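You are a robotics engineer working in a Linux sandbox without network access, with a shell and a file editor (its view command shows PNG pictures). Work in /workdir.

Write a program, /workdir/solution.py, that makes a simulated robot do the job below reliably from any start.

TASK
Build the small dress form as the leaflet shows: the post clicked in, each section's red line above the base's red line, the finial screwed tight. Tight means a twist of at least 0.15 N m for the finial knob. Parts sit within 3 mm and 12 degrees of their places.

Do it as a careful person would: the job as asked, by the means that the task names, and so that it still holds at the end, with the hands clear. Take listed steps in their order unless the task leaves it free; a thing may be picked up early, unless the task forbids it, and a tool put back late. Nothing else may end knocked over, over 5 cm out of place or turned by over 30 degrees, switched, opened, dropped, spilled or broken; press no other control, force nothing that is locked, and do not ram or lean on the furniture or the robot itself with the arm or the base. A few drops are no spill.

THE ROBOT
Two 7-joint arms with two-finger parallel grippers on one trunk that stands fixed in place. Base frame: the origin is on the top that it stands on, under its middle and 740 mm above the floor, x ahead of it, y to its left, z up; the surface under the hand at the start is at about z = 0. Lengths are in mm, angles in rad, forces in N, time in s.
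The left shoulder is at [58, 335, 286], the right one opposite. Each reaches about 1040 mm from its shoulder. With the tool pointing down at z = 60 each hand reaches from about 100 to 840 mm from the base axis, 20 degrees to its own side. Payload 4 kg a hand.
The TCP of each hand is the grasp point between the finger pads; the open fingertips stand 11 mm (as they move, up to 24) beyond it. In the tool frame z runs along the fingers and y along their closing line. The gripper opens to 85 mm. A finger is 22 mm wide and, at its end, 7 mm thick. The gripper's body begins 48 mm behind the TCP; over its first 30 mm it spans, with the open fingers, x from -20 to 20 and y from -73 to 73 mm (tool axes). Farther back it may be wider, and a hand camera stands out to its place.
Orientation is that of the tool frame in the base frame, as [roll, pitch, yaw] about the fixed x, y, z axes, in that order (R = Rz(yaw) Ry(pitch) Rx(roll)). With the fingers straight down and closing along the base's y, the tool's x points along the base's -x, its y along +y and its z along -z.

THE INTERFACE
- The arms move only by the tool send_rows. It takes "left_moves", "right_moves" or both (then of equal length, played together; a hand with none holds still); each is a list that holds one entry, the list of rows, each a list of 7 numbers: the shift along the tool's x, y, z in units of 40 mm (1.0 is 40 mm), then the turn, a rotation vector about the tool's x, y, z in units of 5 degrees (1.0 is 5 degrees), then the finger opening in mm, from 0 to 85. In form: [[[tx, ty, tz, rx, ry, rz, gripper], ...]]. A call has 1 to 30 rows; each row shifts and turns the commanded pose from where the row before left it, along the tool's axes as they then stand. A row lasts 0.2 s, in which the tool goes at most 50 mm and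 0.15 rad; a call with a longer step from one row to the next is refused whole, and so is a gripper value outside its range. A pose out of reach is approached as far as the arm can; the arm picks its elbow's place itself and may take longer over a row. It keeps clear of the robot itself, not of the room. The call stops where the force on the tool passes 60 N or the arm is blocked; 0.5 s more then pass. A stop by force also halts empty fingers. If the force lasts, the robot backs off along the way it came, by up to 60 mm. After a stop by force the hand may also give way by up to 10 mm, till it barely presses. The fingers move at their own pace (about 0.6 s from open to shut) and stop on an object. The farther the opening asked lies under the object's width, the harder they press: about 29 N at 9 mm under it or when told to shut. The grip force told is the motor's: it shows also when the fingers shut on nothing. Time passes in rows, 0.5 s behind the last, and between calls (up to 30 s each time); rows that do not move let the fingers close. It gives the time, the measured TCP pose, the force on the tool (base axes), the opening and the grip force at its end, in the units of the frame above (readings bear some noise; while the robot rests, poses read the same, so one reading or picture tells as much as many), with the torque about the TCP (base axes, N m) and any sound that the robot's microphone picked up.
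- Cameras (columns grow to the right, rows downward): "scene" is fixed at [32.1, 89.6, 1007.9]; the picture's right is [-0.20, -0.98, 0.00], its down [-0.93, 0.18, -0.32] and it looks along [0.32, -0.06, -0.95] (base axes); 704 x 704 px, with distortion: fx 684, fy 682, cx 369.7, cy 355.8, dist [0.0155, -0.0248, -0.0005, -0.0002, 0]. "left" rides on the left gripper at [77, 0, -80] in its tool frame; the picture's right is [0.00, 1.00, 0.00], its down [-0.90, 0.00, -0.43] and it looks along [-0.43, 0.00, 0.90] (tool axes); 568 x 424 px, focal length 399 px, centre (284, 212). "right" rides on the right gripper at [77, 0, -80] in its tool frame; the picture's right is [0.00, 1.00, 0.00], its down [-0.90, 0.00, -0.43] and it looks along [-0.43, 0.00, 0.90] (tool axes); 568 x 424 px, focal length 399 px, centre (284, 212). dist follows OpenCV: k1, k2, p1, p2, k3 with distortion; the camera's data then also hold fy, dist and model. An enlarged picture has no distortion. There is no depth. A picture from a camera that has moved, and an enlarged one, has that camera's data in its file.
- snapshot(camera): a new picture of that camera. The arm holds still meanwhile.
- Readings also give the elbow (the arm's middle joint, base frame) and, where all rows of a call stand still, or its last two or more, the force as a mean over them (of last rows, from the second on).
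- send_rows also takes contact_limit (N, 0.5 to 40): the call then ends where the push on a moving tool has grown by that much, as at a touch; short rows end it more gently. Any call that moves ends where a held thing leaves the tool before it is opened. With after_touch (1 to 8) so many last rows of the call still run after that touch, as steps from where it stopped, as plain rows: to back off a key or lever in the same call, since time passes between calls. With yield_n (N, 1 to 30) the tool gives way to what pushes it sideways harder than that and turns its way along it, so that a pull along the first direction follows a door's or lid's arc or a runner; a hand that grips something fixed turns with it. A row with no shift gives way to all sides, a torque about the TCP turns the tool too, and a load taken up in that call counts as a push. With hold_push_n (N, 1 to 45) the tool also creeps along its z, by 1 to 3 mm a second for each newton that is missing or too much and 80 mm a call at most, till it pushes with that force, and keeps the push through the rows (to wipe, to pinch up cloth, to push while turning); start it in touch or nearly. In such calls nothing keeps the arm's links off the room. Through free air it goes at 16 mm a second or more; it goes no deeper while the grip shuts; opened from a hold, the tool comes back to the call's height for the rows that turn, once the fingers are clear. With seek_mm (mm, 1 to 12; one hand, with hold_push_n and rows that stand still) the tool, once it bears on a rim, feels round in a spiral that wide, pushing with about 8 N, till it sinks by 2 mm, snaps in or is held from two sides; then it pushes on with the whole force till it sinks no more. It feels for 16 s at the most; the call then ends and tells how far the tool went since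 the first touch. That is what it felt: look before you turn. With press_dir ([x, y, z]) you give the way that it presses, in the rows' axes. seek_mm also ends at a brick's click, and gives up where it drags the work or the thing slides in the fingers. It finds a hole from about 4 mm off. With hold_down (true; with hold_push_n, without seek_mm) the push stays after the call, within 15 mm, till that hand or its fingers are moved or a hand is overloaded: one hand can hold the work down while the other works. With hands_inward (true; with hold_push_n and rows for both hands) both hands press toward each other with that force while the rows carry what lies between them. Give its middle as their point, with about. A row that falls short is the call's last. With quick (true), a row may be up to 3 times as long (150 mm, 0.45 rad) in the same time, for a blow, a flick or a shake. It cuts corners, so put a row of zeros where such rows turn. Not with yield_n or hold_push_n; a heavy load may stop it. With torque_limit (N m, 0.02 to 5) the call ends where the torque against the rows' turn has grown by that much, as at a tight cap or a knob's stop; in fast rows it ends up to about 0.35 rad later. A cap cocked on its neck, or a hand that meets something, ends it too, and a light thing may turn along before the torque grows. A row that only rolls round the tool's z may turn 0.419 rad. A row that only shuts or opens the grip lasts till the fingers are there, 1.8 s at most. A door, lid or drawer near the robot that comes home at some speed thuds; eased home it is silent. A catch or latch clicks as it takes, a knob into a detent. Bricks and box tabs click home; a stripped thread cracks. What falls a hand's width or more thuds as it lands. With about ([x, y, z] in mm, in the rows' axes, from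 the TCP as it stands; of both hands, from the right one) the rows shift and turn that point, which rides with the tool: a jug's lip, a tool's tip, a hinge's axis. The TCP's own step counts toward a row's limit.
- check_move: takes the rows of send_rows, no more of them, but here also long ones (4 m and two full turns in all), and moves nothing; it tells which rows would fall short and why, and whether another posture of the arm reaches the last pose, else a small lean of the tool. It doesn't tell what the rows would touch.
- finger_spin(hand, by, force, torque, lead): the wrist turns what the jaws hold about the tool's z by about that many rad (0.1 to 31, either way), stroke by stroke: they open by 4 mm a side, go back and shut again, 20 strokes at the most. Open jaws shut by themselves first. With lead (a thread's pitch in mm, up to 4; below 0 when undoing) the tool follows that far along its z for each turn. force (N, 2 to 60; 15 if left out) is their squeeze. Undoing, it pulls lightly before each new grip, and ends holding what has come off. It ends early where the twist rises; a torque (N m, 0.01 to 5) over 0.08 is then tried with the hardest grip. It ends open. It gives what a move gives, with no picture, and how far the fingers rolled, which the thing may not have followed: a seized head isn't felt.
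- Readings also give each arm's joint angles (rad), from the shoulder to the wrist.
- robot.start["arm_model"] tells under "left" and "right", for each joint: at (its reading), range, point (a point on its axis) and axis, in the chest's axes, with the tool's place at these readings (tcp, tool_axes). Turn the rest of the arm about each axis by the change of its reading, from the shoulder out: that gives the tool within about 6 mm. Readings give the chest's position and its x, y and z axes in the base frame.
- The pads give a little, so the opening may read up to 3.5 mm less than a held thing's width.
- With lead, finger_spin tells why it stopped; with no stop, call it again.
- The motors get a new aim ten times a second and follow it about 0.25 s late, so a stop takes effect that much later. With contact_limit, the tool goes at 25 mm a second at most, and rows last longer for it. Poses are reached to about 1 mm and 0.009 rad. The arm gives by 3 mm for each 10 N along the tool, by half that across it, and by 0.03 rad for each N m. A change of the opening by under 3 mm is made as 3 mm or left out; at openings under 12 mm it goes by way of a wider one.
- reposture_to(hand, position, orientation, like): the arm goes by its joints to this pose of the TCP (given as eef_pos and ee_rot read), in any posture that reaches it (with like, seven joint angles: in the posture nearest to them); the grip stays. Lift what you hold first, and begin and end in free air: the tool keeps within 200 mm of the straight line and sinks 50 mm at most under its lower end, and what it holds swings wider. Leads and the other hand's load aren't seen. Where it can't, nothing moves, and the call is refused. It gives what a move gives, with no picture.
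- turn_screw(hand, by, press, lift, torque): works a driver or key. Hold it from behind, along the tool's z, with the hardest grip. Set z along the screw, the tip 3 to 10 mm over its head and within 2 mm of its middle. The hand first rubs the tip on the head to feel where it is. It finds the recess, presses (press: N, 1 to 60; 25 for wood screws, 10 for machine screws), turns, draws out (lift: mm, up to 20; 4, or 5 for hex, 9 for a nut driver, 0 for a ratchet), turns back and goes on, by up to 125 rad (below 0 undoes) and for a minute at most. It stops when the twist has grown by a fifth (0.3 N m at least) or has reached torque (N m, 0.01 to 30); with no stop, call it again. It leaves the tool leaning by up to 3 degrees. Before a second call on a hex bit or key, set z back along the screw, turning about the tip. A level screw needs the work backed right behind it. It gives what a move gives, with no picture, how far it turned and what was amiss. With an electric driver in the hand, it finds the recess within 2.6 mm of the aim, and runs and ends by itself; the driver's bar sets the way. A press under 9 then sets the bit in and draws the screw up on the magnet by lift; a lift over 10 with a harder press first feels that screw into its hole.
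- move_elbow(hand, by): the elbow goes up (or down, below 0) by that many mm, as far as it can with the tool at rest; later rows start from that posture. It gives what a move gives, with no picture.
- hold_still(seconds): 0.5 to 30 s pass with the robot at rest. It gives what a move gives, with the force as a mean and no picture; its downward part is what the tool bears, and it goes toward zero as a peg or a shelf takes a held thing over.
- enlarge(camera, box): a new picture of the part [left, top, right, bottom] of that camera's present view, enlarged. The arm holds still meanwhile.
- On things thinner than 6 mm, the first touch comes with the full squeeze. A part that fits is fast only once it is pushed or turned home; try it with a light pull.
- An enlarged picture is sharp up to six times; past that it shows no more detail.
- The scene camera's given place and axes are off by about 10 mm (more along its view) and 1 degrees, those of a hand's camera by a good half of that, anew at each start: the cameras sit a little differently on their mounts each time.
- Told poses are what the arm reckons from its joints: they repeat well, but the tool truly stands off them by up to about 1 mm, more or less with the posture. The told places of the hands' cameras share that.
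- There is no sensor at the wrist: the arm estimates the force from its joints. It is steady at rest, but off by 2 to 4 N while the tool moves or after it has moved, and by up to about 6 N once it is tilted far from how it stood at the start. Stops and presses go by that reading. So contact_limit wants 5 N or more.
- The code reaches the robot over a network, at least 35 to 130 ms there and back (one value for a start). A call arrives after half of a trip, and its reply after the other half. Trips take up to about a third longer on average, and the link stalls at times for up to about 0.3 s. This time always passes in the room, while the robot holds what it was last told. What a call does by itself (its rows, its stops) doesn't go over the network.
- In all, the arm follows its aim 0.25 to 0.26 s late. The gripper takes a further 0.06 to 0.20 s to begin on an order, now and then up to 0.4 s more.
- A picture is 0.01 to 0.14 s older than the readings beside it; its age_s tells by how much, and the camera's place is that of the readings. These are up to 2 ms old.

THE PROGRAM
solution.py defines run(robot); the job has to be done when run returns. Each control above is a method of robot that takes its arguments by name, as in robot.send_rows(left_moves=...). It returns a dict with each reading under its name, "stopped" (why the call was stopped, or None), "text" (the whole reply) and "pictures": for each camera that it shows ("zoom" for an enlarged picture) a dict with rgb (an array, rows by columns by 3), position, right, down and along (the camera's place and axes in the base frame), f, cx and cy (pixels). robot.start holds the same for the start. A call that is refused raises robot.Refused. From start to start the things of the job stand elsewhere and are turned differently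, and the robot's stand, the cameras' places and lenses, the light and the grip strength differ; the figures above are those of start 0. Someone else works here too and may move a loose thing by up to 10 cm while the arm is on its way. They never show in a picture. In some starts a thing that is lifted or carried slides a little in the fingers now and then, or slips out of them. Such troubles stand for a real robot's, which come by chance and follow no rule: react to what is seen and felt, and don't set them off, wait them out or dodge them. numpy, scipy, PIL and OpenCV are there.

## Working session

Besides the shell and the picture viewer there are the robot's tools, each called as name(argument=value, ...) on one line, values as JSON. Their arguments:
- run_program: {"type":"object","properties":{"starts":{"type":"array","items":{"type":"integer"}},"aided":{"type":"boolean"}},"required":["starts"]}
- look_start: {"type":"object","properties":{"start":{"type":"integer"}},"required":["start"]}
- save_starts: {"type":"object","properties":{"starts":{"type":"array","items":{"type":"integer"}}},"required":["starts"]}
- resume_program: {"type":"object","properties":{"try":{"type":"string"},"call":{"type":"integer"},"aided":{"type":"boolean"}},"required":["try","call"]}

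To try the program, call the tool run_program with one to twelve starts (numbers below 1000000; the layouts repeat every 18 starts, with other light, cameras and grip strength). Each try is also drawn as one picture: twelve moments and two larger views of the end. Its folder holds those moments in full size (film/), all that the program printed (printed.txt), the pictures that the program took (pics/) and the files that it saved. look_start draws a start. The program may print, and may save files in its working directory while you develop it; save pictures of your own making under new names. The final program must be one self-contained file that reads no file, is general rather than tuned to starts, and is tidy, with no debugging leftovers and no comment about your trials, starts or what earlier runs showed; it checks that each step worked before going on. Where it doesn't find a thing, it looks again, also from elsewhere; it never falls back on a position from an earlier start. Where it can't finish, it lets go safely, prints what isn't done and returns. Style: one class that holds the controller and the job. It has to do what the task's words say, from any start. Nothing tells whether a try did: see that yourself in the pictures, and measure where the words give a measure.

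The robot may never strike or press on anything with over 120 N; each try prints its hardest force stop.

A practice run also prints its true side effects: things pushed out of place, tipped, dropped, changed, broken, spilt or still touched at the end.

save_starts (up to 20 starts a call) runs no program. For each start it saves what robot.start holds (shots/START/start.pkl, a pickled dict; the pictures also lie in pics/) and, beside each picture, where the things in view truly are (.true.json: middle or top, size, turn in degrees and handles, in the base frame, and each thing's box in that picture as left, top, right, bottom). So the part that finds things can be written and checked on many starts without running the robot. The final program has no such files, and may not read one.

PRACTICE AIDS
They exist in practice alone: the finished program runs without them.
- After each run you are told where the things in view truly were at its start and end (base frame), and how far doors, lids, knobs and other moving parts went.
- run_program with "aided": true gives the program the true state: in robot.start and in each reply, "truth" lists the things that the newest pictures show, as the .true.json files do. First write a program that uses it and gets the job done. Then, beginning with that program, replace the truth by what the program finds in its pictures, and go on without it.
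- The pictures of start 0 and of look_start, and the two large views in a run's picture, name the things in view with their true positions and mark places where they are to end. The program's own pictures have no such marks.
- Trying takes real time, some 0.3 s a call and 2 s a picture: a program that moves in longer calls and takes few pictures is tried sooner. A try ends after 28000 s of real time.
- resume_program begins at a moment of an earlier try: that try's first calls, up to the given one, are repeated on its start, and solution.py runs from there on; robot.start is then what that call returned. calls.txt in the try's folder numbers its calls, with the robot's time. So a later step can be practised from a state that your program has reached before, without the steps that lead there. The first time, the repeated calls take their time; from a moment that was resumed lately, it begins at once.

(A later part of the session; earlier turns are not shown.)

```bash
cd /workdir; sed -n 286,310p a_geo.py; sed -n 1,40p b_vis.py; echo ------; cat c_arm.py
```

```text
    by_the_ends = [(lift(height / 2) @ spun(roll, (1, 0, 0)) @ leaning(yaw, lean, UP * 16 * (name != "shoulder")), 18, 1)
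                   for roll in (-90, 90) for yaw in (0, 180) for lean in (-25, 0, 25)]
    if name == "shoulder":
        return (flipped + by_the_ends + [(leaning(yaw, 0, UP * 42), 18, 0) for yaw in range(0, 360, 30)]
                + [(leaning(yaw, lean, UP * 44), 20, 2) for yaw in (90, 270) for lean in (-75, -60, -45, 45, 60, 75)])
    lengthwise = [(side @ leaning(yaw, lean, UP * (height - 6)), 13 if name == "hip" else 8, 3)
                  for side in (np.eye(4), flip) for yaw in (90, 270) for lean in (-20, 0, 20)]
    return ways + flipped + lengthwise + by_the_ends


@functools.cache
def grips(name, spare):
    """The ways in which the hand fits round a part, centred on what lies between its pads, opened by `spare` more."""
    shape, found = SHAPES[name], []
    tree = cKDTree(shape.skin)
    for contact, depth, cost in grip_ways(name):
        x, y, z = carry(inv(contact @ lift(-depth)), shape.points.reshape(-1, 3)).T
        width = 50
        for _ in range(2):
            between = y[(np.abs(x) < 11) & (z > -16) & (z < min(21.5, tip_reach(width) + 1))]
            width = np.ptp(between)
        pose, balls = contact @ frame(at=(0, between.min() + width / 2, -depth)), hand_balls(round(width))[30:]
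        if width < 81.5 and (tree.query(carry(pose, balls[:, :3]))[0] > balls[:, 3] - 2).all():
            found.append(SimpleNamespace(pose=pose, width=width, gape=min(85, width + spare), cost=cost))
    return found

def inside(shape, points, margin=-0.2):
    row = np.interp(points[..., 2], shape.levels, np.arange(len(shape.levels)))
    spoke = np.arctan2(points[..., 1], points[..., 0]) % (2 * np.pi) * SPOKES / (2 * np.pi)
    radius = ndimage.map_coordinates(shape.radii, [row, spoke], order=1, mode="nearest")
    return ((np.hypot(points[..., 0], points[..., 1]) < radius + margin)
            & (points[..., 2] > shape.levels[0] - margin / 2) & (points[..., 2] < shape.height + margin / 2))


def shift(name, pose, other):
    """How far apart two poses of a part put any bit of it."""
    skin = SHAPES[name].skin
    return norm(carry(pose, skin) - carry(other, skin), axis=1).max()


def outline(shape, eye, covers):
    """The edges that show from `eye` past the covers: their points, their normals across the sight, and their kinds."""
    facing = ((eye - shape.points) * shape.normals).sum(-1)
    rim = []
    for a, b in ((np.s_[:-1], np.s_[1:]), (np.s_[:, :-1], np.s_[:, 1:])):
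        flips = facing[a] * facing[b] < 0
        share = (facing[a][flips] / (facing[a][flips] - facing[b][flips]))[:, None]
        rim.append(np.hstack([v[a][flips] * (1 - share) + v[b][flips] * share for v in (shape.points, shape.normals)]))
    rim, marks = np.vstack(rim), shape.marks
    rim = rim[np.hypot(rim[:, 0], rim[:, 1]) > 0.5]
    marks = marks[(marks[:, 6] == ANY) | ((unit(eye - marks[:, :3]) * marks[:, 7:]).sum(1) > 0.3)]
    points = np.vstack([marks[:, :3], rim[:, :3]])
    sight = unit(eye - points)
    across = unit(np.vstack([np.cross(marks[:, 3:6], sight[:len(marks)]), rim[:, 3:]]))
    kinds = np.concatenate([marks[:, 6], np.full(len(rim), ANY)]).astype(int)
    keep = np.unique(np.round(points / 1.2) @ [1, 1e3, 1e6], return_index=True)[1]
    keep = keep[~inside(shape, points[keep, None] + sight[keep, None] * np.geomspace(0.8, 90, 16)[:, None]).any(1)]
    for name, pose in covers:
        lines = points[keep, None] + sight[keep, None] * np.arange(0, 250, 5.0)[:, None]
        keep = keep[~inside(SHAPES[name], carry(inv(pose), lines), 1.5).any(1)]
    return points[keep], across[keep], kinds[keep]


def pixels(shot, local):
    return shot.centre + shot.f * local[..., :2] / local[..., 2:]
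------

class DressFormBuilder:
    """Drives both arms, finds the parts with the hand cameras and stacks them on the base."""

    def __init__(self, robot):
        self.robot = robot
        self.state = robot.start
        self.chest = np.array(robot.start["chest position"], float)
        self.links = {hand: {key: np.array(value, float) for key, value in robot.start["arm_model"][hand].items()}
                      for hand in HANDS}
        self.aim = {hand: self.reading(hand) for hand in HANDS}
        self.opening = {hand: 85.0 for hand in HANDS}
        self.trail = {hand: [] for hand in HANDS}
        self.mounts = {hand: np.eye(4) for hand in HANDS}
        self.chance = np.random.default_rng(0)
        self.table = {}
        self.sightings = np.zeros((2, *GRID_SHAPE))
        self.floor = np.zeros(GRID_SHAPE)
        self.room = np.zeros((0, 3))
        self.poses = {}
        self.built = []
        self.held = None
        self.last_seen = frame(at=(300, 0, 0))
        self.busy = HANDS[0]
        self.clicked = self.tight = False

    # Kinematics and clearance

    def reading(self, hand):
        return frame(Rotation.from_euler("xyz", self.state[hand + "_ee_rot"]).as_matrix(), self.state[hand + "_eef_pos"])

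    def joints(self, hand):
        return np.array(self.state[hand + "_joint angles"], float)

    def chain(self, hand, q):
        """Tool poses, joint points and joint axes for rows of joint angles."""
        links = self.links[hand]
        rotation, shift = np.tile(np.eye(3), (len(q), 1, 1)), np.tile(self.chest, (len(q), 1))
        points, axes = np.empty((2, len(q), 7, 3))
        for i, (point, axis) in enumerate(zip(links["point"], unit(links["axis"]))):
            points[:, i], axes[:, i] = rotation @ point + shift, rotation @ axis
            angle, cross = (q[:, i] - links["at"][i])[:, None, None], np.cross(np.eye(3), axis)
            rotation = rotation @ (np.eye(3) + np.sin(angle) * cross + (1 - np.cos(angle)) * (cross @ cross))
            shift = points[:, i] - rotation @ point
        tools = np.tile(np.eye(4), (len(q), 1, 1))
        tools[:, :3, :3], tools[:, :3, 3] = rotation @ links["tool_axes"].T, rotation @ links["tcp"] + shift
        return tools, points, axes

    def solve(self, hand, q, goals, steps, afresh=False):
        """Joint angles for each goal, with the elbow high and the joints off their ends, and which of them fit."""
        low, high = self.links[hand]["range"].T
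        for left in range(steps, -1, -1):
            tools, points, axes = self.chain(hand, q)
            turns = Rotation.from_matrix(goals[:, :3, :3] @ tools[:, :3, :3].transpose(0, 2, 1)).as_rotvec()
            miss = np.hstack([(goals[:, :3, 3] - tools[:, :3, 3]) / 400, turns])
            if not left:
                return q, norm(miss, axis=1) < 0.01
            jacobian = leverage(tools, points, axes)
            ease = -0.8 * np.clip((2 * q - low - high) / (high - low), -1, 1) ** 7
            ease[:, :3] += np.cross(axes[:, :3], points[:, 3:4] - points[:, :3])[..., 2] / 1500
            ease *= afresh and left > 2
            rest = miss[..., None] - jacobian.transpose(0, 2, 1) @ ease[..., None]
            move = ease + (jacobian @ np.linalg.solve(jacobian.transpose(0, 2, 1) @ jacobian + 1e-3 * np.eye(6), rest))[..., 0]
            q = q + move / np.maximum(1, np.abs(move).max(1, keepdims=True) / 0.6)
            if afresh:
                q[:, 1::2] = np.clip(q[:, 1::2], low[1::2], high[1::2])
                q = unwound(q)

    def arm_points(self, hand):
        points, balls = self.chain(hand, self.joints(hand)[None])[1][0], hand_balls(round(self.opening[hand]))[30::2]
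        links = [np.linspace((*points[i], 60), (*points[i + 2], 60), 10) for i in (1, 3)]
        return ball_points(np.vstack([*links, np.column_stack([carry(self.aim[hand], balls[:, :3]), balls[:, 3]])]))

    def obstacles(self, hand, *skip):
        """Everything that this hand has to keep off, as a search tree."""
        poses = {name: pose for name, pose in self.poses.items() if name not in skip}
        if self.held and self.held.hand != hand:
            poses[self.held.name] = self.carried()
        parts = [carry(pose, SHAPES[name].skin) for name, pose in poses.items()]
        return cKDTree(np.vstack([STAND, self.room, self.arm_points(OTHER[hand]), *parts]))

    def hand_gap(self, tree, tools, balls):
        """How far the balls, carried by each tool pose, stay from things; negative where they touch the ground."""
        centres = carry(tools, balls[:, :3])
        gap = np.minimum(tree.query(centres, distance_upper_bound=100)[0], 100) - balls[:, 3]
        cells = np.moveaxis((centres[..., :2] - GRID) / CELL, -1, 0)
        over = centres[..., 2] - balls[:, 3] - ndimage.map_coordinates(self.floor, cells, order=0)
        return np.where(over < 1, np.minimum(gap, over - 1), gap).min(-1)

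    def arm_gap(self, hand, tree, q):
        """How far the links stay from things and the hand from its own upper arm.

        Near a singular posture, where the arm misjudges the force on the tool, the gap counts as small too.
        """
        tools, points, axes = self.chain(hand, q)
        jacobian = leverage(tools, points, axes)
        freedom = np.sqrt(np.abs(np.linalg.eigvalsh(jacobian.transpose(0, 2, 1) @ jacobian)[:, 0]))
        shoulder, elbow, wrist = points[:, 1], points[:, 3], points[:, 5]
        upper = np.linspace(shoulder, elbow, 8, axis=1)
        links = np.hstack([upper[:, 4:], np.linspace(elbow, wrist, 6, axis=1)])
        gap = np.minimum(tree.query(links, distance_upper_bound=120)[0], links[..., 2]).min(1) - 62
        own = carry(tools, [(0, 0, 0), (0, 0, -80), (70, 0, -120), (0, 0, -190)])
        return np.min([gap, norm(own[:, :, None] - upper[:, None], axis=3).min((1, 2)) - 110, 1000 * freedom - 50], 0)

    def reach(self, hand, tree, routes, caution):
        """For each route of tool poses: what it costs the arm to follow it from several postures, and those postures."""
        low, high = self.links[hand]["range"].T
        seeds = np.vstack([SEEDS, self.joints(hand)])
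        goals = np.repeat(routes, len(seeds), 0)
        first, fits = self.solve(hand, np.tile(seeds, (len(routes), 1)), goals[:, 0], 22, afresh=True)
        live, q, cost = np.arange(len(first)), first, np.zeros(len(first))
        for i in range(routes.shape[1]):
            if i:
                q, fits = self.solve(hand, q, goals[live, i], 5)
            margin, gap = np.minimum(q - low, high - q), self.arm_gap(hand, tree, q)
            strain = (12 * (np.maximum(0.4 - margin, 0) ** 2).sum(1) + 4 * np.maximum(0.4 - np.abs(q[:, 5]), 0)
                      + 8 * np.maximum(0.8 - np.abs(q[:, 3]), 0)
                      + np.maximum(30 - gap, 0) / 20 + np.maximum(550 - self.chain(hand, q)[1][:, 3, 2], 0) / 150)
            good = fits & (margin.min(1) > 0.05 + 0.015 * caution) & (gap > 2 * caution)
            cost[live] = np.where(good, np.maximum(cost[live], strain), np.inf)
            live, q = live[good], q[good]
            if not len(live):
                break
        cost += 0.06 * np.abs(first - self.joints(hand)).sum(1)
        return cost.reshape(len(routes), -1), first.reshape(len(routes), -1, 7)

    def rate(self, hand, tree, routes, widths, caution=0):
        """Like `reach`, for a bundle of routes per entry of `widths`; the hand has to pass clear at those widths.

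        `caution` widens the margins, by so many mm at the gripper's body.
        """
        def balls(width):
            plain = hand_balls(round(width))
            return plain + np.outer(np.clip(-plain[:, 2] / 80, 0, 2), (0, 0, 0, caution))

        dense = np.concatenate([routes[:, :, :1], *np.linspace(routes[:, :, :-1], routes[:, :, 1:], 5)[1:]], 2)
        gap = np.array([np.min([self.hand_gap(tree, tools, balls(width)) for width in some], (0, 2))
                        for tools, some in zip(dense, widths)])
        size, clear = (*gap.shape, len(SEEDS) + 1), gap > 0
        cost, q = np.full(size, np.inf), np.zeros((*size, 7))
        if clear.any():
            cost[clear], q[clear] = self.reach(hand, tree, routes[clear], caution)
        return cost + 2 * (np.maximum(12 - gap[..., None], 0) / 12) ** 2, q

    # Motion

    def assume(self, hand, pose):
        """Takes the tool to be at a pose, unless the reading, which is noisy, clearly says otherwise."""
        gap = untwist(inv(pose) @ self.reading(hand))
        agrees = norm(gap[:3]) < 3.5 and norm(gap[3:]) < 0.03
        self.aim[hand] = pose if agrees else self.reading(hand)
        return agrees

    def note(self, reply):
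        """Takes in a reply, and notices the post's click and when the held part has gone from the fingers."""
        self.state = reply
        self.clicked |= "snap" in reply["text"]
        for hand in HANDS:
            self.assume(hand, self.aim[hand])
        held = self.held
        if held and (reply[held.hand + "_width"] < 0.4 * held.width or reply[held.hand + "_finger_force"] < 0.8
                     or "left the tool" in reply["text"]):
            self.last_seen, self.held = self.carried(), None
            raise Mishap("it slipped out of the fingers")
        return reply

    def send(self, hand, rows, **options):
        return self.note(self.robot.send_rows(**{hand + "_moves": [rows]}, **options))

    def rest(self, hand, rows=1, **options):
        return self.send(hand, [[0, 0, 0, 0, 0, 0, self.opening[hand]]] * rows, **options)

    def jaws(self, hand, opening):
        self.opening[hand] = float(opening)
        return self.rest(hand)[hand + "_width"]

    def glide(self, hand, goal, stride=30.0, **options):
        """Moves the tool in a straight line; tells whether it got there."""
        start = self.aim[hand]
        way = untwist(inv(start) @ goal)
        count = int(np.ceil(max(norm(way[:3]) / stride, 250 * norm(way[3:]) / stride, 1)))
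        rows = [[*(turn(-way[3:] * i / count) @ way[:3] / count / 40), *np.degrees(way[3:]) / count / 5,
                 self.opening[hand]] for i in range(count)]
        for i in range(0, count, 30):
            if self.send(hand, np.array(rows[i:i + 30]).tolist(), **options)["stopped"]:
                done = untwist(inv(start) @ self.reading(hand))[:3] @ way[:3] / max(way[:3] @ way[:3], 1)
                self.assume(hand, start @ twist(way * done))
                return False
        return self.assume(hand, goal)

    def laden(self, hand):
        return self.held is not None and self.held.hand == hand

    def load_balls(self, hand):
        balls = hand_balls(round(self.state[hand + "_width"]))
        if self.laden(hand):
            load = part_balls(self.held.name)
            balls = np.vstack([balls, np.column_stack([carry(self.held.pose, load[:, :3]), load[:, 3]])])
        return balls

    def waypoints(self, hand, ends):
        """Random postures: beside and over the ends of a way, along the tool's line between them, and far afield."""
        (low, high), rng = self.links[hand]["range"].T, self.chance
        tools, picks = self.chain(hand, ends)[0], rng.integers(1, len(ends), 300)
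        shares, scatter = rng.random((300, 2)), np.linspace(0.1, 1.1, 300)[:, None]
        guesses = rng.normal(ends[0] + shares[:, :1] * (ends[picks] - ends[0]), scatter ** 2).clip(low + 0.1, high - 0.1)
        between = self.chain(hand, guesses)[0]
        between[:, :3, 3] = (tools[0, :3, 3] + shares[:, [0, 0, 1]] * (tools[picks] - tools[0])[:, :3, 3]
                             + rng.uniform((-80, -80, 0), (80, 80, 100), (300, 3)) * scatter)
        aims = np.vstack([*(lift(height) @ tools for height in (40, 100, 170, 260)), tools @ lift(-80), between])
        near, fits = self.solve(hand, np.vstack([*[ends] * 5, guesses]), aims, 8)
        far = rng.normal(ends[picks] / 2 + ends[0] / 2, scatter).clip(low + 0.1, high - 0.1)
        return np.vstack([*self.trail[hand][-16:], near[fits & ((low + 0.1 < near) & (near < high - 0.1)).all(1)], far])

    def find_way(self, hand, goals, costs, margin):
        """Picks a goal posture and the postures to pass on the way, so that arm, hand and load stay clear by the margin.

        It searches a random roadmap for the cheapest way and tests only the links that such a way uses; a barred link
        makes those like it dearer. With a load, a short and low way is the cheaper one.
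        """
        tree, balls, ends = self.obstacles(hand), self.load_balls(hand), np.vstack([self.joints(hand), goals])

        def gap(q):
            tools = self.chain(hand, q)[0]
            ground = (carry(tools, balls[:, :3])[..., 2] - balls[:, 3]).min(1) - BOARD
            return np.min([self.hand_gap(tree, tools, balls), self.arm_gap(hand, tree, q), ground], 0)

        @functools.cache
        def barred(a, b, stride):
            q = np.linspace(nodes[a], nodes[b], 3 + int(np.abs(nodes[b] - nodes[a]).sum() / stride))
            need = np.min([np.minimum(margin, room[i] - 3 + 12 * np.abs(q - nodes[i]).sum(1)) for i in (a, b)], 0)
            return (gap(q) <= need).any()

        nodes = np.vstack([ends, self.waypoints(hand, ends)])
        room = gap(nodes)
        keep = (room > margin * 0.6) | (np.arange(len(nodes)) < len(ends))
        nodes, room = nodes[keep], room[keep]
        apart = np.abs(nodes - nodes[:, None]).sum(2) ** 2
        lengths = 1 + apart / 4
        if self.laden(hand):
            tools, points, axes = self.chain(hand, nodes)
            runs = 400 * (nodes - nodes[:, None]) @ leverage(tools, points, axes)[..., :3]
            risks = norm(runs, axis=2) * np.maximum(tools[:, 2, 3, None] + runs[..., 2] / 4, 60)
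            lengths += (risks + risks.T) / 5000
        for _ in range(1000):
            distances, before = dijkstra(lengths, indices=0, return_predecessors=True)
            way = [1 + np.argmin(costs + distances[1:len(ends)] / 10)]
            if before[way[0]] < 0:
                break
            while way[0]:
                way.insert(0, before[way[0]])
            link = next((link for stride in (0.4, 0.06) for link in zip(way, way[1:]) if barred(*link, stride)), None)
            if link is None:
                return way[-1] - 1, list(nodes[way])
            lengths += 2 * np.outer(np.exp(-apart[link[0]] / 16), np.exp(-apart[link[1]] / 2))
            lengths[link] = np.inf
        return None, None

    def swing(self, hand, a, b, goal=None):
        """Goes from posture `a` to `b`, in parts short enough for the tool to keep a tame course; gently with a load."""
        tools, (bulge, stride) = self.chain(hand, np.linspace(a, b, 9))[0], (6, 0.5) if self.laden(hand) else (70, 1.7)
        places = tools[:, :3, 3]
        tame = (norm(places - np.linspace(places[0], places[-1], 9), axis=1).max() < bulge
                and places[:, 2].min() > places[[0, -1], 2].min() - 25 and np.abs(b - a).max() < stride)
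        pose = tools[-1] if goal is None else goal
        if tame:
            if self.laden(hand) and self.glide(hand, pose, 20) and np.abs(self.joints(hand) - b).max() < 0.15:
                return True
            try:
                reply = self.robot.reposture_to(hand=hand, position=pose[:3, 3].tolist(), like=b.tolist(),
                                                orientation=Rotation.from_matrix(pose[:3, :3]).as_euler("xyz").tolist())
                self.aim[hand] = pose
                return not self.note(reply)["stopped"] and np.abs(self.joints(hand) - b).max() < 0.6
            except self.robot.Refused:
                if np.abs(b - a).max() < 0.3:
                    return False
        return self.swing(hand, a, (a + b) / 2) and self.swing(hand, (a + b) / 2, b, goal)

    def travel(self, hand, goals, cost, q):
        """Takes the tool through free air to the cheapest goal that it can get to, and tells which, or None."""
        order = []
        for i, k in zip(*np.unravel_index(np.argsort(cost, None)[:np.isfinite(cost).sum()], cost.shape)):
            if len(order) < 48 and all(np.abs(q[i, k] - q[other]).sum() > 0.5 for other in order):
                order.append((i, k))
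        for count, margin in ((12, 25), (48, 25), (48, 15), (48, 15)):
            some = tuple(np.transpose(order[:count]))
            best, way = self.find_way(hand, q[some], cost[some], margin) if order else (None, None)
            if way is not None:
                i = order.pop(best)[0]
                self.trail[hand] += way
                if all(self.swing(hand, a, b, goals[i] if b is way[-1] else None) for a, b in zip(way, way[1:])):
                    return i
        return None

    def rate_poses(self, hand, goals):
        routes = np.array(goals)[None, :, None]
        (cost,), (q,) = self.rate(hand, self.obstacles(hand), routes, [[self.state[hand + "_width"]]])
        return cost, q

    def go_to_any(self, hand, goals, costs=0.0):
        cost, q = self.rate_poses(hand, goals)
        return self.travel(hand, goals, cost + np.reshape(costs, (-1, 1)), q) is not None

    def picture(self, hand, point=None, radius=None):
        """A picture by the hand's camera, enlarged round `point` if one is given."""
        if point is None:
            shot = self.robot.snapshot(camera=hand)["pictures"][hand]
        else:
            x, y, z = carry(inv(self.aim[hand] @ LENS @ self.mounts[hand]), point)
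            size = np.array([284.0, 212.0])
            half = size * np.clip(399 * radius / max(z, 1) / 212, 1 / 6, 1)
            middle = np.clip(size + 399 * np.array([x, y]) / max(z, 1), half, 2 * size - half)
            box = np.round([*(middle - half), *(middle + half)]).astype(int).tolist()
            shot = self.robot.enlarge(camera=hand, box=box)["pictures"]["zoom"]
        axes = Rotation.from_matrix(np.column_stack([shot["right"], shot["down"], shot["along"]])).as_matrix()
        told = frame(axes, shot["position"])
        self.aim[hand] = told @ inv(LENS)
        return SimpleNamespace(rgb=shot["rgb"], tool=self.aim[hand], camera=told @ self.mounts[hand], f=shot["f"], cache={},
                               centre=np.array([shot["cx"], shot["cy"]]) - 0.5, width=self.state[hand + "_width"])
```

```bash
cd /workdir; cat d_look.py
```

```text
    # Looking

    def view(self, point, yaw, lean, distance):
        """The tool pose from which the camera looks at a point."""
        tool = leaning(yaw, lean)
        camera = tool @ LENS
        return frame(tool[:3, :3], point - camera[:3, 2] * distance - camera[:3, 3])

    def face(self, hand, point, yaw, lean, distance):
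        """Aims the camera at a point, from about the direction given."""
        ways = np.array(list(itertools.product((0, -20, 20, -45, 45, -75, 75), (0, -10, 10))))
        goals = [self.view(point, yaw + more, lean + up, distance) for more, up in ways]
        return self.go_to_any(hand, goals, np.abs(ways) @ (0.04, 0.1))

    def park(self, hand):
        if abs(self.aim[hand][1, 3]) < 440 or self.aim[hand][2, 3] < 400:
            self.go_to_any(hand, [leaning(-yaw * SIDE[hand], 0, (250, 470 * SIDE[hand], 430)) for yaw in (0, 60, 120)])

    def look(self, hand, point=None, radius=None):
        """A picture with the material of each pixel."""
        shot = self.picture(hand, point, radius)
        if hand not in self.table:
            self.table[hand] = table_colour(shot)
        shot.labels = np.where(unmasked(shot), materials(shot, self.table[hand]), UNSEEN)
        shot.labels[[0, -1]] = shot.labels[:, [0, -1]] = UNSEEN
        return shot

    def map_room(self, shots):
        """Places the leaflet, which leans back from its lower edge, and keeps the arms off the walls round it."""
        sheets = []
        for shot in shots:
            areas = ndimage.label(ndimage.binary_opening(np.isin(shot.labels, (PAPER, STEEL)), np.ones((7, 7))))[0]
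            white = np.bincount(areas.ravel(), (shot.labels == PAPER).ravel()) > 1500
            paper = rays(shot, np.argwhere(white[areas] & (areas > 0))[:, ::-1], 0)
            paper = paper[(paper[:, 0] > 280) & (np.abs(paper[:, 1]) < 420)]
            if len(paper) > 1000:
                turned = {angle: carry(spun(-angle), paper) for angle in range(-12, 13)}
                edges = {angle: points[points[:, 0] < np.percentile(points[:, 0], 0.2) + 15] for angle, points in turned.items()}
                angle = max(edges, key=lambda angle: len(edges[angle]))
                x, y, _ = edges[angle].T
                sheet = sheet_points((np.percentile(x, 10) - 4, y.min() - 8, 0), (0, np.ptp(y) + 16, 0), (135, 0, 265), 10)
                sheets.append(carry(spun(angle), sheet))
        if not sheets:
            raise Unfinished("the leaflet is not in sight")
        leaflet = np.vstack(sheets)
        self.room = np.vstack([leaflet, sheet_points((leaflet[:, 0].mean() + 120, -900, 0), (0, 1800, 0), (0, 0, 1000), 20),
                               sheet_points((-100, min(leaflet[:, 1].min() - 400, -600), 0), (1000, 0, 0), (0, 0, 1000), 20)])

    def map_ground(self, shots):
        """Adds what the pictures show of the boards and of the cloth that lies about."""
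        cells = np.dstack([*(np.indices(GRID_SHAPE) * CELL + GRID[:, None, None]), np.full(GRID_SHAPE, 5.0)])
        for shot in shots:
            self.sightings += [labels_at(shot, cells) == material for material in (TABLE, WOOD)]
        nearest = ndimage.distance_transform_edt(self.sightings.sum(0) == 0, return_distances=False, return_indices=True)
        board = ndimage.binary_opening((self.sightings[1] > self.sightings[0])[tuple(nearest)], np.ones((9, 9)))
        self.floor = BOARD * ndimage.binary_dilation(board, np.ones((5, 5)))
        space = np.array([cells[::5, ::5] + UP * height for height in (5, 35, 65, 95)])
        seen = np.array([labels_at(shot, space) for shot in shots])
        cloth = (seen == BLUE).any(0) & np.isin(seen, (BLUE, STEEL, BLACK, UNSEEN)).all(0) & ((seen != UNSEEN).sum(0) > 1)
        self.room = np.vstack([self.room, space[np.logical_and.accumulate(ndimage.binary_opening(cloth, np.ones((1, 3, 3))))]])

    def loose(self):
        return [name for name in ORDER if name not in self.built]

    def covers(self, name):
        """The other parts of the form, which may hide some of this one, in its own frame."""
        return [(other, inv(self.poses[name]) @ self.poses[other]) for other in ("base", *self.built) if other != name]

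    def place(self, name, pose):
        """Notes where a part is. The base stands level, and what is built on it goes along."""
        if name == "base":
            pose = frame(at=pose[:3, 3] * [1, 1, 0]) @ spun(np.degrees(np.arctan2(pose[1, 0], pose[0, 0])))
            self.poses.update({other: pose @ relative for other, relative in self.covers(name)})
        self.poses[name] = pose

    def calibrate(self, hand):
        """Finds how the camera sits on the hand, from views of the base all round; tells whether they agree."""
        middle, views = carry(self.poses["base"], 20 * UP), []
        for yaw, lean, distance in ((150, 25, 400), (150, 0, 270), (90, 0, 270), (30, 0, 270), (-30, 0, 270), (-60, -20, 300)):
            if self.face(hand, middle, -SIDE[hand] * yaw, lean, distance):
                shot = self.picture(hand, middle, 100)
                pose, score = fit("base", self.poses["base"], [shot], (15, 15, 15, 2, 2, 5), (16, 10, 6, 3, 2, 1.2, 1))
                if score > 0.42:
                    views.append((shot.tool @ LENS, inv(shot.camera) @ pose @ lift(20)))
        if len(views) < 4:
            return False

        def misses(x):
            base = inv(frame(turn(UP * x[8]) @ self.poses["base"][:3, :3], (x[6], x[7], 20)))
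            gaps = np.array([untwist(base @ told @ twist(x[:6]) @ seen) for told, seen in views])
            return np.concatenate([(gaps * [1, 1, 0.5, 50, 50, 100]).ravel(), x[:6] * np.repeat([0.05, 25], 3)])

        answer = least_squares(misses, [0] * 6 + [*middle[:2], 0], loss="soft_l1", f_scale=0.5)
        self.mounts[hand] = twist(answer.x[:6])
        self.place("base", frame(turn(UP * answer.x[8]) @ self.poses["base"][:3, :3], (*answer.x[6:8], 0)))
        return np.sort(np.abs(answer.fun[:-6]).reshape(-1, 6).max(1))[-2] < 2.5

    def survey(self, middle, yaw, names):
        """Looks at the table round `middle` from above and from two sides, and tells which of the parts it finds."""
        hand = HANDS[int(middle[1] < 0)]
        self.park(OTHER[hand])
        if not self.face(hand, np.array([*middle[:2], 0.0]), yaw, 25, 620):
            return []
        self.jaws(hand, 85)
        wide = [self.look(hand)]
        tree, marks = self.obstacles(hand, *(ORDER if "base" in names else self.loose()), "base"), []
        for kind in ([name for name in kind if name in names] for kind in KINDS):
            for name in kind:
                for place in places(name, wide[0], tree, len(kind) + 1):
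                    if all(mark.kind != kind or norm(mark.place - place) > SHAPES[name].span for mark in marks):
                        radius = 1.1 * SHAPES[name].span + 22
                        marks.append(SimpleNamespace(kind=kind, place=place, radius=radius, shots=[self.look(hand, place, radius)]))
        if marks and (self.built or "base" not in names):
            for side in (90 * SIDE[hand], -90 * SIDE[hand]):
                if self.face(hand, np.mean([mark.place for mark in marks], 0), side, -10, 480):
                    wide.append(self.look(hand))
                    for mark in marks:
                        if labels_at(wide[-1], mark.place) != UNSEEN:
                            mark.shots.append(self.look(hand, mark.place, mark.radius))
            self.map_ground(wide)
        covers = self.covers("base") if "base" in names else []
        results, found = [], {}
        for mark in marks:
            for tumbled in (False, True)[:1 + bool(self.built)]:
                tried = [(*recognise(name, mark.place, mark.shots, covers, tumbled), name) for name in mark.kind]
                results += tried
                if max(score for score, _, _ in tried) > 0.5:
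                    break
        for score, pose, name in sorted(results, key=lambda result: -result[0]):
            at = carry(pose, SHAPES[name].middle)
            if (score > (0.3 if name == "post" else 0.42) and name not in found and at[2] < 75
                    and all(norm(at - other) > 20 for other in found.values())):
                found[name] = at
                self.place(name, bedded(name, pose))
        return list(found)

    def search(self, wanted, near=None):
        """Looks over the table, first round `near`, until it has seen the wanted parts; tells whether it has."""
        wanted = set(wanted)
        stations = [((x, side * y), side * yaw) for side in (1, -1)
                    for x, y, yaw in ((310, 240, 0), (260, 380, -60), (400, 330, 0), (270, 60, -90), (300, 520, 0), (140, 160, -120))]
        if near is not None:
            near = np.clip(near[:2], (260, -420), (420, 420))
            stations = [(near, 0), (near, -90 * np.sign(near[1])), *sorted(stations, key=lambda station: norm(near - station[0]))]
        for middle, yaw in stations:
            names = [name for kind in KINDS if wanted & set(kind) for name in kind if name not in self.built]
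            wanted -= set(self.survey(middle, yaw, names))
            if not wanted:
                return True
        return False

    def get_bearings(self):
        """Maps the room, finds the base, calibrates both cameras on it and finds the other parts."""
        for hand in HANDS:
            self.glide(hand, lift(max(0, 420 - self.aim[hand][2, 3])) @ self.aim[hand])
        self.room = np.vstack([sheet_points((570, -900, 0), (0, 1800, 0), (0, 0, 1000), 20),
                               sheet_points((0, -900, 280), (0, 1800, 0), (600, 0, 0), 20)])
        shots = []
        for hand in HANDS:
            self.park(OTHER[hand])
            self.face(hand, np.array([330, 200 * SIDE[hand], 0]), 0, 25, 620)
            shots.append(self.look(hand))
        self.map_room(shots)
        if not self.search(["base"], np.array([300, -10])):
            raise Unfinished("the base is nowhere to be seen")
        for hand in HANDS[::-1]:
            self.park(OTHER[hand])
            if not self.calibrate(hand):
                self.search(["base"], self.poses["base"][:3, 3])
                self.calibrate(hand)
        for hand, shot in zip(HANDS, shots):
            shot.camera = shot.camera @ self.mounts[hand]
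        self.map_room(shots)
        found = self.survey((310, 240), 0, SECTIONS) + self.survey((310, -240), 0, ("post", "disc", "finial"))
        if set(ORDER) - set(found):
            self.search(set(ORDER) - set(found), np.array([260, 380 if set(SECTIONS) - set(found) else -380]))
        if "post" in self.poses:
            cradle = carry(self.poses["post"], list(itertools.product((-14, 0, 14), [0], (35, 122, 200))))
            self.room = np.vstack([self.room, cradle[cradle[:, 2] > 22], cradle[cradle[:, 2] > 22] - 10 * UP])
```

```bash
cd /workdir; sed -n 1,260p e_job.py
```

```text
    def close_up(self, hand, name, pose):
        shape = SHAPES[name]
        return self.picture(hand, carry(pose, shape.middle), 1.15 * shape.span + 8)

    def stereo(self, hand, point, radius):
        """Two pictures of a place, from either side of where the hand stands."""
        start, shots = self.aim[hand], []
        for side in (-20, 20):
            self.glide(hand, start @ frame(at=(0, side, 0)), 14)
            shots.append(self.picture(hand, point, radius))
        return shots

    def watch(self, hand, point, radius):
        """Two pictures of a place, from directions far apart that neither the other arm nor its fingers block."""
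        ways = np.array(list(itertools.product(range(0, 360, 20), (-40, -25), (320, 430), (0, 90, 180, 270))))
        goals = np.array([self.view(point, *way[:3]) @ LENS @ spun(way[3]) @ inv(LENS) for way in ways])
        eyes = (goals @ LENS)[:, :3, 3]
        gaps = cKDTree(self.arm_points(OTHER[hand])).query(np.linspace(point, eyes, 25)[5:])[0].min(0)
        bearings, sights, first, shots = unit(eyes[:, :2] - point[:2]), unit(eyes - point), None, []
        blind = np.maximum(45 - gaps, 0) / 5 + ways[:, 2] / 100
        if self.held:
            blind += 20 * np.maximum(np.abs(sights @ self.aim[self.held.hand][:3, 1]) - 0.55, 0)
        alike = 12 * (bearings @ bearings.T) ** 4 + np.interp(sights @ sights.T, (0.8, 0.97, 0.98), (0, 30, 1000))
        for _ in range(2):
            cost, q = self.rate_poses(hand, goals)
            cost += blind[:, None]
            first = self.travel(hand, goals, cost + (alike[first] if shots else (alike + cost.min(1)).min(1))[:, None], q)
            if first is None:
                raise Mishap("there is no view of it")
            shots.append(self.look(hand, point, radius))
        return shots

    def measure(self, name, pose, shots, doubt, covers=()):
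        """Fits a part's pose to pictures, starting `doubt` mm or so from it."""
        swing = min(15, 70 * doubt / SHAPES[name].span)
        reaches = [reach for reach in (12, 8, 5, 3, 2, 1.5, 1, 1) if reach <= 2 * doubt]
        return fit(name, pose, shots, (doubt, doubt, doubt, swing, swing, 1.5 * doubt), reaches, covers)

    # Planning

    def seat(self, name):
        """Where a part sits in the finished form."""
        below = ORDER[1:ORDER.index(name)]
        return self.poses["base"] @ lift(SOCKET_FLOOR + COLLAR * (name != "post") + sum(SHAPES[part].height for part in below))

    def entry(self, name):
        """How far over its seat a part is clear of what it goes into or onto."""
        return (SOCKET_RIM if name == "post" else SOCKET_FLOOR + SHAPES["post"].height) - self.seat(name)[2, 3]

    def rate_grips(self, hand, name, choice, places, rise, taking, caution=0):
        """Costs and postures for each grip at each place, to take the part up there or to put it down."""
        routes = np.array([[[lift(rise) @ tool, lift(rise / 2) @ tool, tool, tool @ lift(-BACK_OFF)]
                            for tool in places @ grip.pose] for grip in choice])
        return self.rate(hand, self.obstacles(hand, name), routes[:, :, ::-1] if taking else routes,
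                         [(grip.width, grip.gape) for grip in choice], caution)

    def crossing(self, hand, tools):
        """What it costs that the wrist stands on the other arm's side, from where that arm has to watch."""
        return 8 * np.maximum(SIDE[hand] * tools[:, 1, 2] - 0.2, 0)

    def free_places(self, name, near):
        """For some free spots, the nearest first: the poses in which a part may be let go there, and which of them fit."""
        shape, tree = SHAPES[name], self.obstacles("left", name)
        size = int(2 * (shape.radii.max() + 10) / CELL)
        flat = ndimage.maximum_filter(self.floor, size) == ndimage.minimum_filter(self.floor, size)
        cells = np.argwhere((flat & (self.sightings.sum(0) > 0))[::8, ::8]) * 8
        spots = np.column_stack([cells * CELL + GRID, self.floor[tuple(cells.T)]])
        spots = spots[(np.abs(spots[:, :2] - (340, 0)) < (180, 450)).all(1)]
        spots = spots[tree.query(spots + 20 * UP)[0] > np.clip(shape.span + 25, 50, 80)]
        chosen = []
        for spot in spots[np.argsort(norm(spots - near, axis=1))]:
            if len(chosen) < 10 and all(norm(spot - other[:3, 3]) > 100 for other in chosen):
                chosen.append(frame(at=spot))
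        places = np.reshape(chosen, (-1, 1, 4, 4)) @ layings(name)[0]
        return places, self.hand_gap(tree, lift(6) @ places, part_balls(name)) > 10

    def plan(self, name, choice, shunned):
        """The next leg for a part, if any: hand, grip, and where to set it down for a new grip (None: onto the form).

        It weighs all chains of grips and resting places, and rates a grip at a spot once the best chain uses it.
        """
        pose, (lying, states, risks, tilted) = self.poses[name], layings(name)
        holds, (places, fits) = list(itertools.product(HANDS, range(len(choice)))), self.free_places(name, pose[:3, 3])
        effort = np.array([2 + choice[i].cost + 2 * shunned.count((hand, i)) for hand, i in holds])
        take, put = (np.hstack([self.rate_grips(hand, name, choice, place @ SYMMETRY[name], *manner)[0].min((1, 2)) for hand in HANDS])
                     for place, *manner in ((pose, 60, True), (self.seat(name), self.entry(name) + HOVER, False, 3)))
        put[[choice[i].pose[2, 2] > (-0.99 if name == "finial" else 0) for _, i in holds]] = np.inf
        put += [self.crossing(hand, self.seat(name) @ SYMMETRY[name] @ choice[i].pose).min() for hand, i in holds]
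        low = np.array([[(carry(lying @ grip.pose, balls[:, :3])[..., 2] - balls[:, 3]).min(1) < 1
                         for balls in (hand_balls(round(grip.width)), hand_balls(round(grip.gape)))] for grip in choice]).any(1)
        table = np.where(np.tile(low, (2, 1))[:, None] | ~fits | self.begun(name, pose), np.inf, 0)
        unrated = np.ones((*table.shape[:2], 1))
        firsts, detours = np.unique(states, return_index=True)[1], norm((places - pose)[..., :3, 3], axis=2) / 400
        for attempt in range(400):
            laying = table + unrated * (0.6 + attempt / 50)
            lifting, finish = np.where(tilted, np.inf, laying), put + effort
            for _ in range(3):
                onward = np.minimum.reduceat((lifting + finish[:, None, None]).min(0), firsts, axis=1)[:, states] + risks + detours
                finish = np.minimum(put, (laying + onward).min((1, 2), initial=np.inf)) + effort
            first = hold = np.argmin(take + finish)
            if np.isinf(take[first] + finish[first]):
                break
            stops, links = [], []
            while finish[hold] < put[hold] + effort[hold]:
                spot, k = np.unravel_index(np.argmin(laying[hold] + onward), onward.shape)
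                links.append((hold, spot))
                hold = np.argmin(lifting[:, spot, states == states[k]].min(1) + finish)
                links.append((hold, spot))
                stops.append(places[spot, k])
            links = [link for link in links if unrated[link]]
            if not links:
                return *holds[first], stops[0] if stops else None
            for hold, spot in links:
                (hand, i), some = holds[hold], np.isfinite(table[hold, spot])
                if unrated[hold, spot]:
                    table[hold, spot, some] = self.rate_grips(hand, name, [choice[i]], places[spot, some], 60, False, 3)[0][0].min(1)
                unrated[hold, spot] = 0
        return None

    # Handling

    def nudge(self, hand, goal, stride, limit):
        """Glides on through a passing rise of force, but not against a lasting one; tells whether it got there."""
        if self.glide(hand, goal, stride, contact_limit=limit):
            return True
        self.glide(hand, frame(at=3 * unit(self.aim[hand][:3, 3] - goal[:3, 3])) @ self.aim[hand], 3)
        return self.glide(hand, goal, stride, contact_limit=limit)

    def approach(self, hand, name, grip, pose):
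        """Puts the open fingers round a part, looking at it again on the way in; tells its pose."""
        shape, covers = SHAPES[name], self.covers(name) if self.begun(name, pose) else []
        shots = self.stereo(hand, carry(pose, shape.middle), 1.15 * shape.span + 12)
        for back, doubt in ((30, 4), (0, 2), (0, 1.5)):
            pose, score = self.measure(name, pose, shots, doubt, covers)
            if score < 0.3 or norm(carry(pose, shape.middle) - carry(self.poses[name], shape.middle)) > 12:
                raise Mishap("it is no longer where it was")
            if back and not self.glide(hand, pose @ grip.pose @ lift(-BACK_OFF), 14):
                raise Mishap("it is out of reach")
            goal = pose @ grip.pose @ lift(-back)
            if not self.nudge(hand, goal, 5, 10):
                if back or norm((self.aim[hand] - goal)[:3, 3]) > 5:
                    raise Mishap("something is in the fingers' way")
                self.glide(hand, self.aim[hand] @ lift(-3), 3)
                return lift(2) @ pose
            if doubt > 1.5:
                shots.append(self.close_up(hand, name, pose))
                if self.measure(name, pose, shots[-1:], 2, covers)[1] < 0.25:
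                    raise Mishap("it is no longer where it was")
        return pose

    def take(self, hand, name, grip, target, rise):
        """Goes to a part, in a posture from which the way to the target is short, and closes the fingers on it."""
        poses = self.poses[name] @ SYMMETRY[name]
        (cost,), (q,) = self.rate_grips(hand, name, [grip], poses, 60, True)
        strain, later = self.rate_grips(hand, name, [grip], target @ SYMMETRY[name], rise, False)
        cost += (strain.ravel() + 0.5 * np.abs(q[:, :, None] - later.reshape(-1, 7)).sum(3)).min(2)
        self.busy = hand
        self.jaws(hand, grip.gape)
        way = self.travel(hand, poses @ grip.pose @ lift(-BACK_OFF), cost, q)
        if way is None:
            raise Mishap("the way to it is barred")
        pose = self.approach(hand, name, grip, poses[way])
        width = self.jaws(hand, 0)
        if name == "post" and abs(width + grip.width - 2 * sum(BAR[:2])) < 3:
            pose = pose @ spun(90)
        elif not -4 < grip.width - width < min(9, grip.width / 3):
            raise Mishap("the fingers did not close on it")
        if name in SECTIONS:
            self.jaws(hand, width - EASE)
        self.held = SimpleNamespace(hand=hand, name=name, grip=grip, width=width, origin=pose, pose=inv(self.aim[hand]) @ pose)
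        del self.poses[name]

    def carried(self):
        return self.aim[self.held.hand] @ self.held.pose

    def hold_in(self, shots):
        """Measures how the held part sits between the pads, where it may have slid or swung."""
        held, tool = self.held, self.aim[self.held.hand]
        tips = [spun(angle) @ frame(at=(0, held.width / 2 + 3, tip_reach(held.width))) for angle in (0, 180)]

        def slid(x, z, angle):
            start = frame(at=(x, 0, z)) @ spun(angle, (0, 1, 0)) @ held.pose
            return self.measure(held.name, tool @ start, shots, 4, [("finger", inv(start) @ tip) for tip in tips])

        pose, score = slid(0, 0, 0)
        if score < 0.7:
            fits = [slid(x, z, angle) for x, z in ((0, 0), (-8, 0), (8, 0), (0, 8), (0, -8)) for angle in (-12, 0, 12)]
            pose, score = max([(pose, score + 0.03), *fits], key=lambda result: result[1])
        if score < 0.22:
            raise Mishap("it does not sit in the fingers as it should")
        held.pose = inv(tool) @ pose

    def check_hold(self):
        """Looks at the held part with the same hand's camera, which tells only the larger slides."""
        shots = [self.close_up(self.held.hand, self.held.name, self.carried())]
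        if self.measure(self.held.name, self.carried(), shots, 2)[1] < 0.4:
            self.hold_in(shots)

    def hoist(self, least=0):
        """Raises the held part by at least so much, and off the form if it is on it."""
        held = self.held
        rise = max(least, self.at_form(held.name, self.carried(), 25) * (self.entry(held.name) + HOVER - self.height()))
        self.glide(held.hand, lift(rise) @ self.aim[held.hand], 10)

    def bring(self, places, rise, costs=0.0):
        """Carries the held part to `rise` over the easiest of the places, and tells which that is."""
        held = self.held
        grip = SimpleNamespace(pose=inv(held.pose), width=held.grip.width, gape=held.grip.gape)
        for spare, caution in ((1.5, 0), (8, -2)):
            (cost,), (q,) = self.rate_grips(held.hand, held.name, [grip], lift(spare) @ places, rise - spare, False, caution)
            way = self.travel(held.hand, lift(rise) @ places @ grip.pose, cost + np.reshape(costs, (-1, 1)), q)
            if way is not None:
                return places[way]
        raise Mishap("the way on is barred")

    def steer(self, pose, stride, limit):
        """Moves the held part straight to a pose; tells whether it got there without touching."""
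        return self.nudge(self.held.hand, pose @ inv(self.held.pose), stride, limit)

    def release(self, pose):
        """Lets go of the held part, which is taken to be in this pose."""
        held = self.held
        self.poses[held.name], self.held = pose, None
        self.withdraw(held.hand, held.grip.gape)

    def withdraw(self, hand, gape):
        """Opens the fingers and backs them off what is near, unless that leads toward something."""
        self.jaws(hand, gape)
        tools = self.aim[hand] @ np.array([lift(0), lift(-BACK_OFF)])
        before, after = self.hand_gap(self.obstacles(hand), tools, hand_balls(round(gape)))
        if before < 60 and after > min(before, 0):
            self.glide(hand, tools[1], 12)

    def set_down(self, place):
        """Lowers the held part onto a place on the table or a board, and lets go."""
        if self.steer(lift(5) @ place, 5, 8):
            self.steer(lift(-5) @ place, 0.8, 5)
        self.release(place)

    def put_back(self):
        """Sets the held part down on a free spot, upright if it can be, or else where it came from."""
        held = self.held
        self.park(OTHER[held.hand])
        self.hoist()
        with contextlib.suppress(Mishap):
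            self.check_hold()
        places, fits = (values[:5] for values in self.free_places(held.name, self.carried()[:3, 3]))
        places = np.vstack([[held.origin], places[fits]])
        costs = np.hstack([np.inf if self.begun(held.name, held.origin) else 0, (2 * fits + layings(held.name)[2])[fits]])
        steep = (places @ inv(held.pose))[:, 2, 2] < -0.1
        self.set_down(self.bring(places[steep], 60, costs[steep]))

    def shove(self, name):
        """Pushes a part that lies where no hand can grip it toward open ground, with the shut fingers."""
        pose, tree = self.poses[name], self.obstacles("left", name)
        skin, routes, costs = carry(pose, SHAPES[name].skin), [], []
        middle, low = skin.mean(0), skin[:, 2].min()
        for heading in ROUND[::2, :3, 0]:
            push, behind = frame(at=70 * heading), middle + heading * (((skin - middle) @ heading).min() - 20)
```

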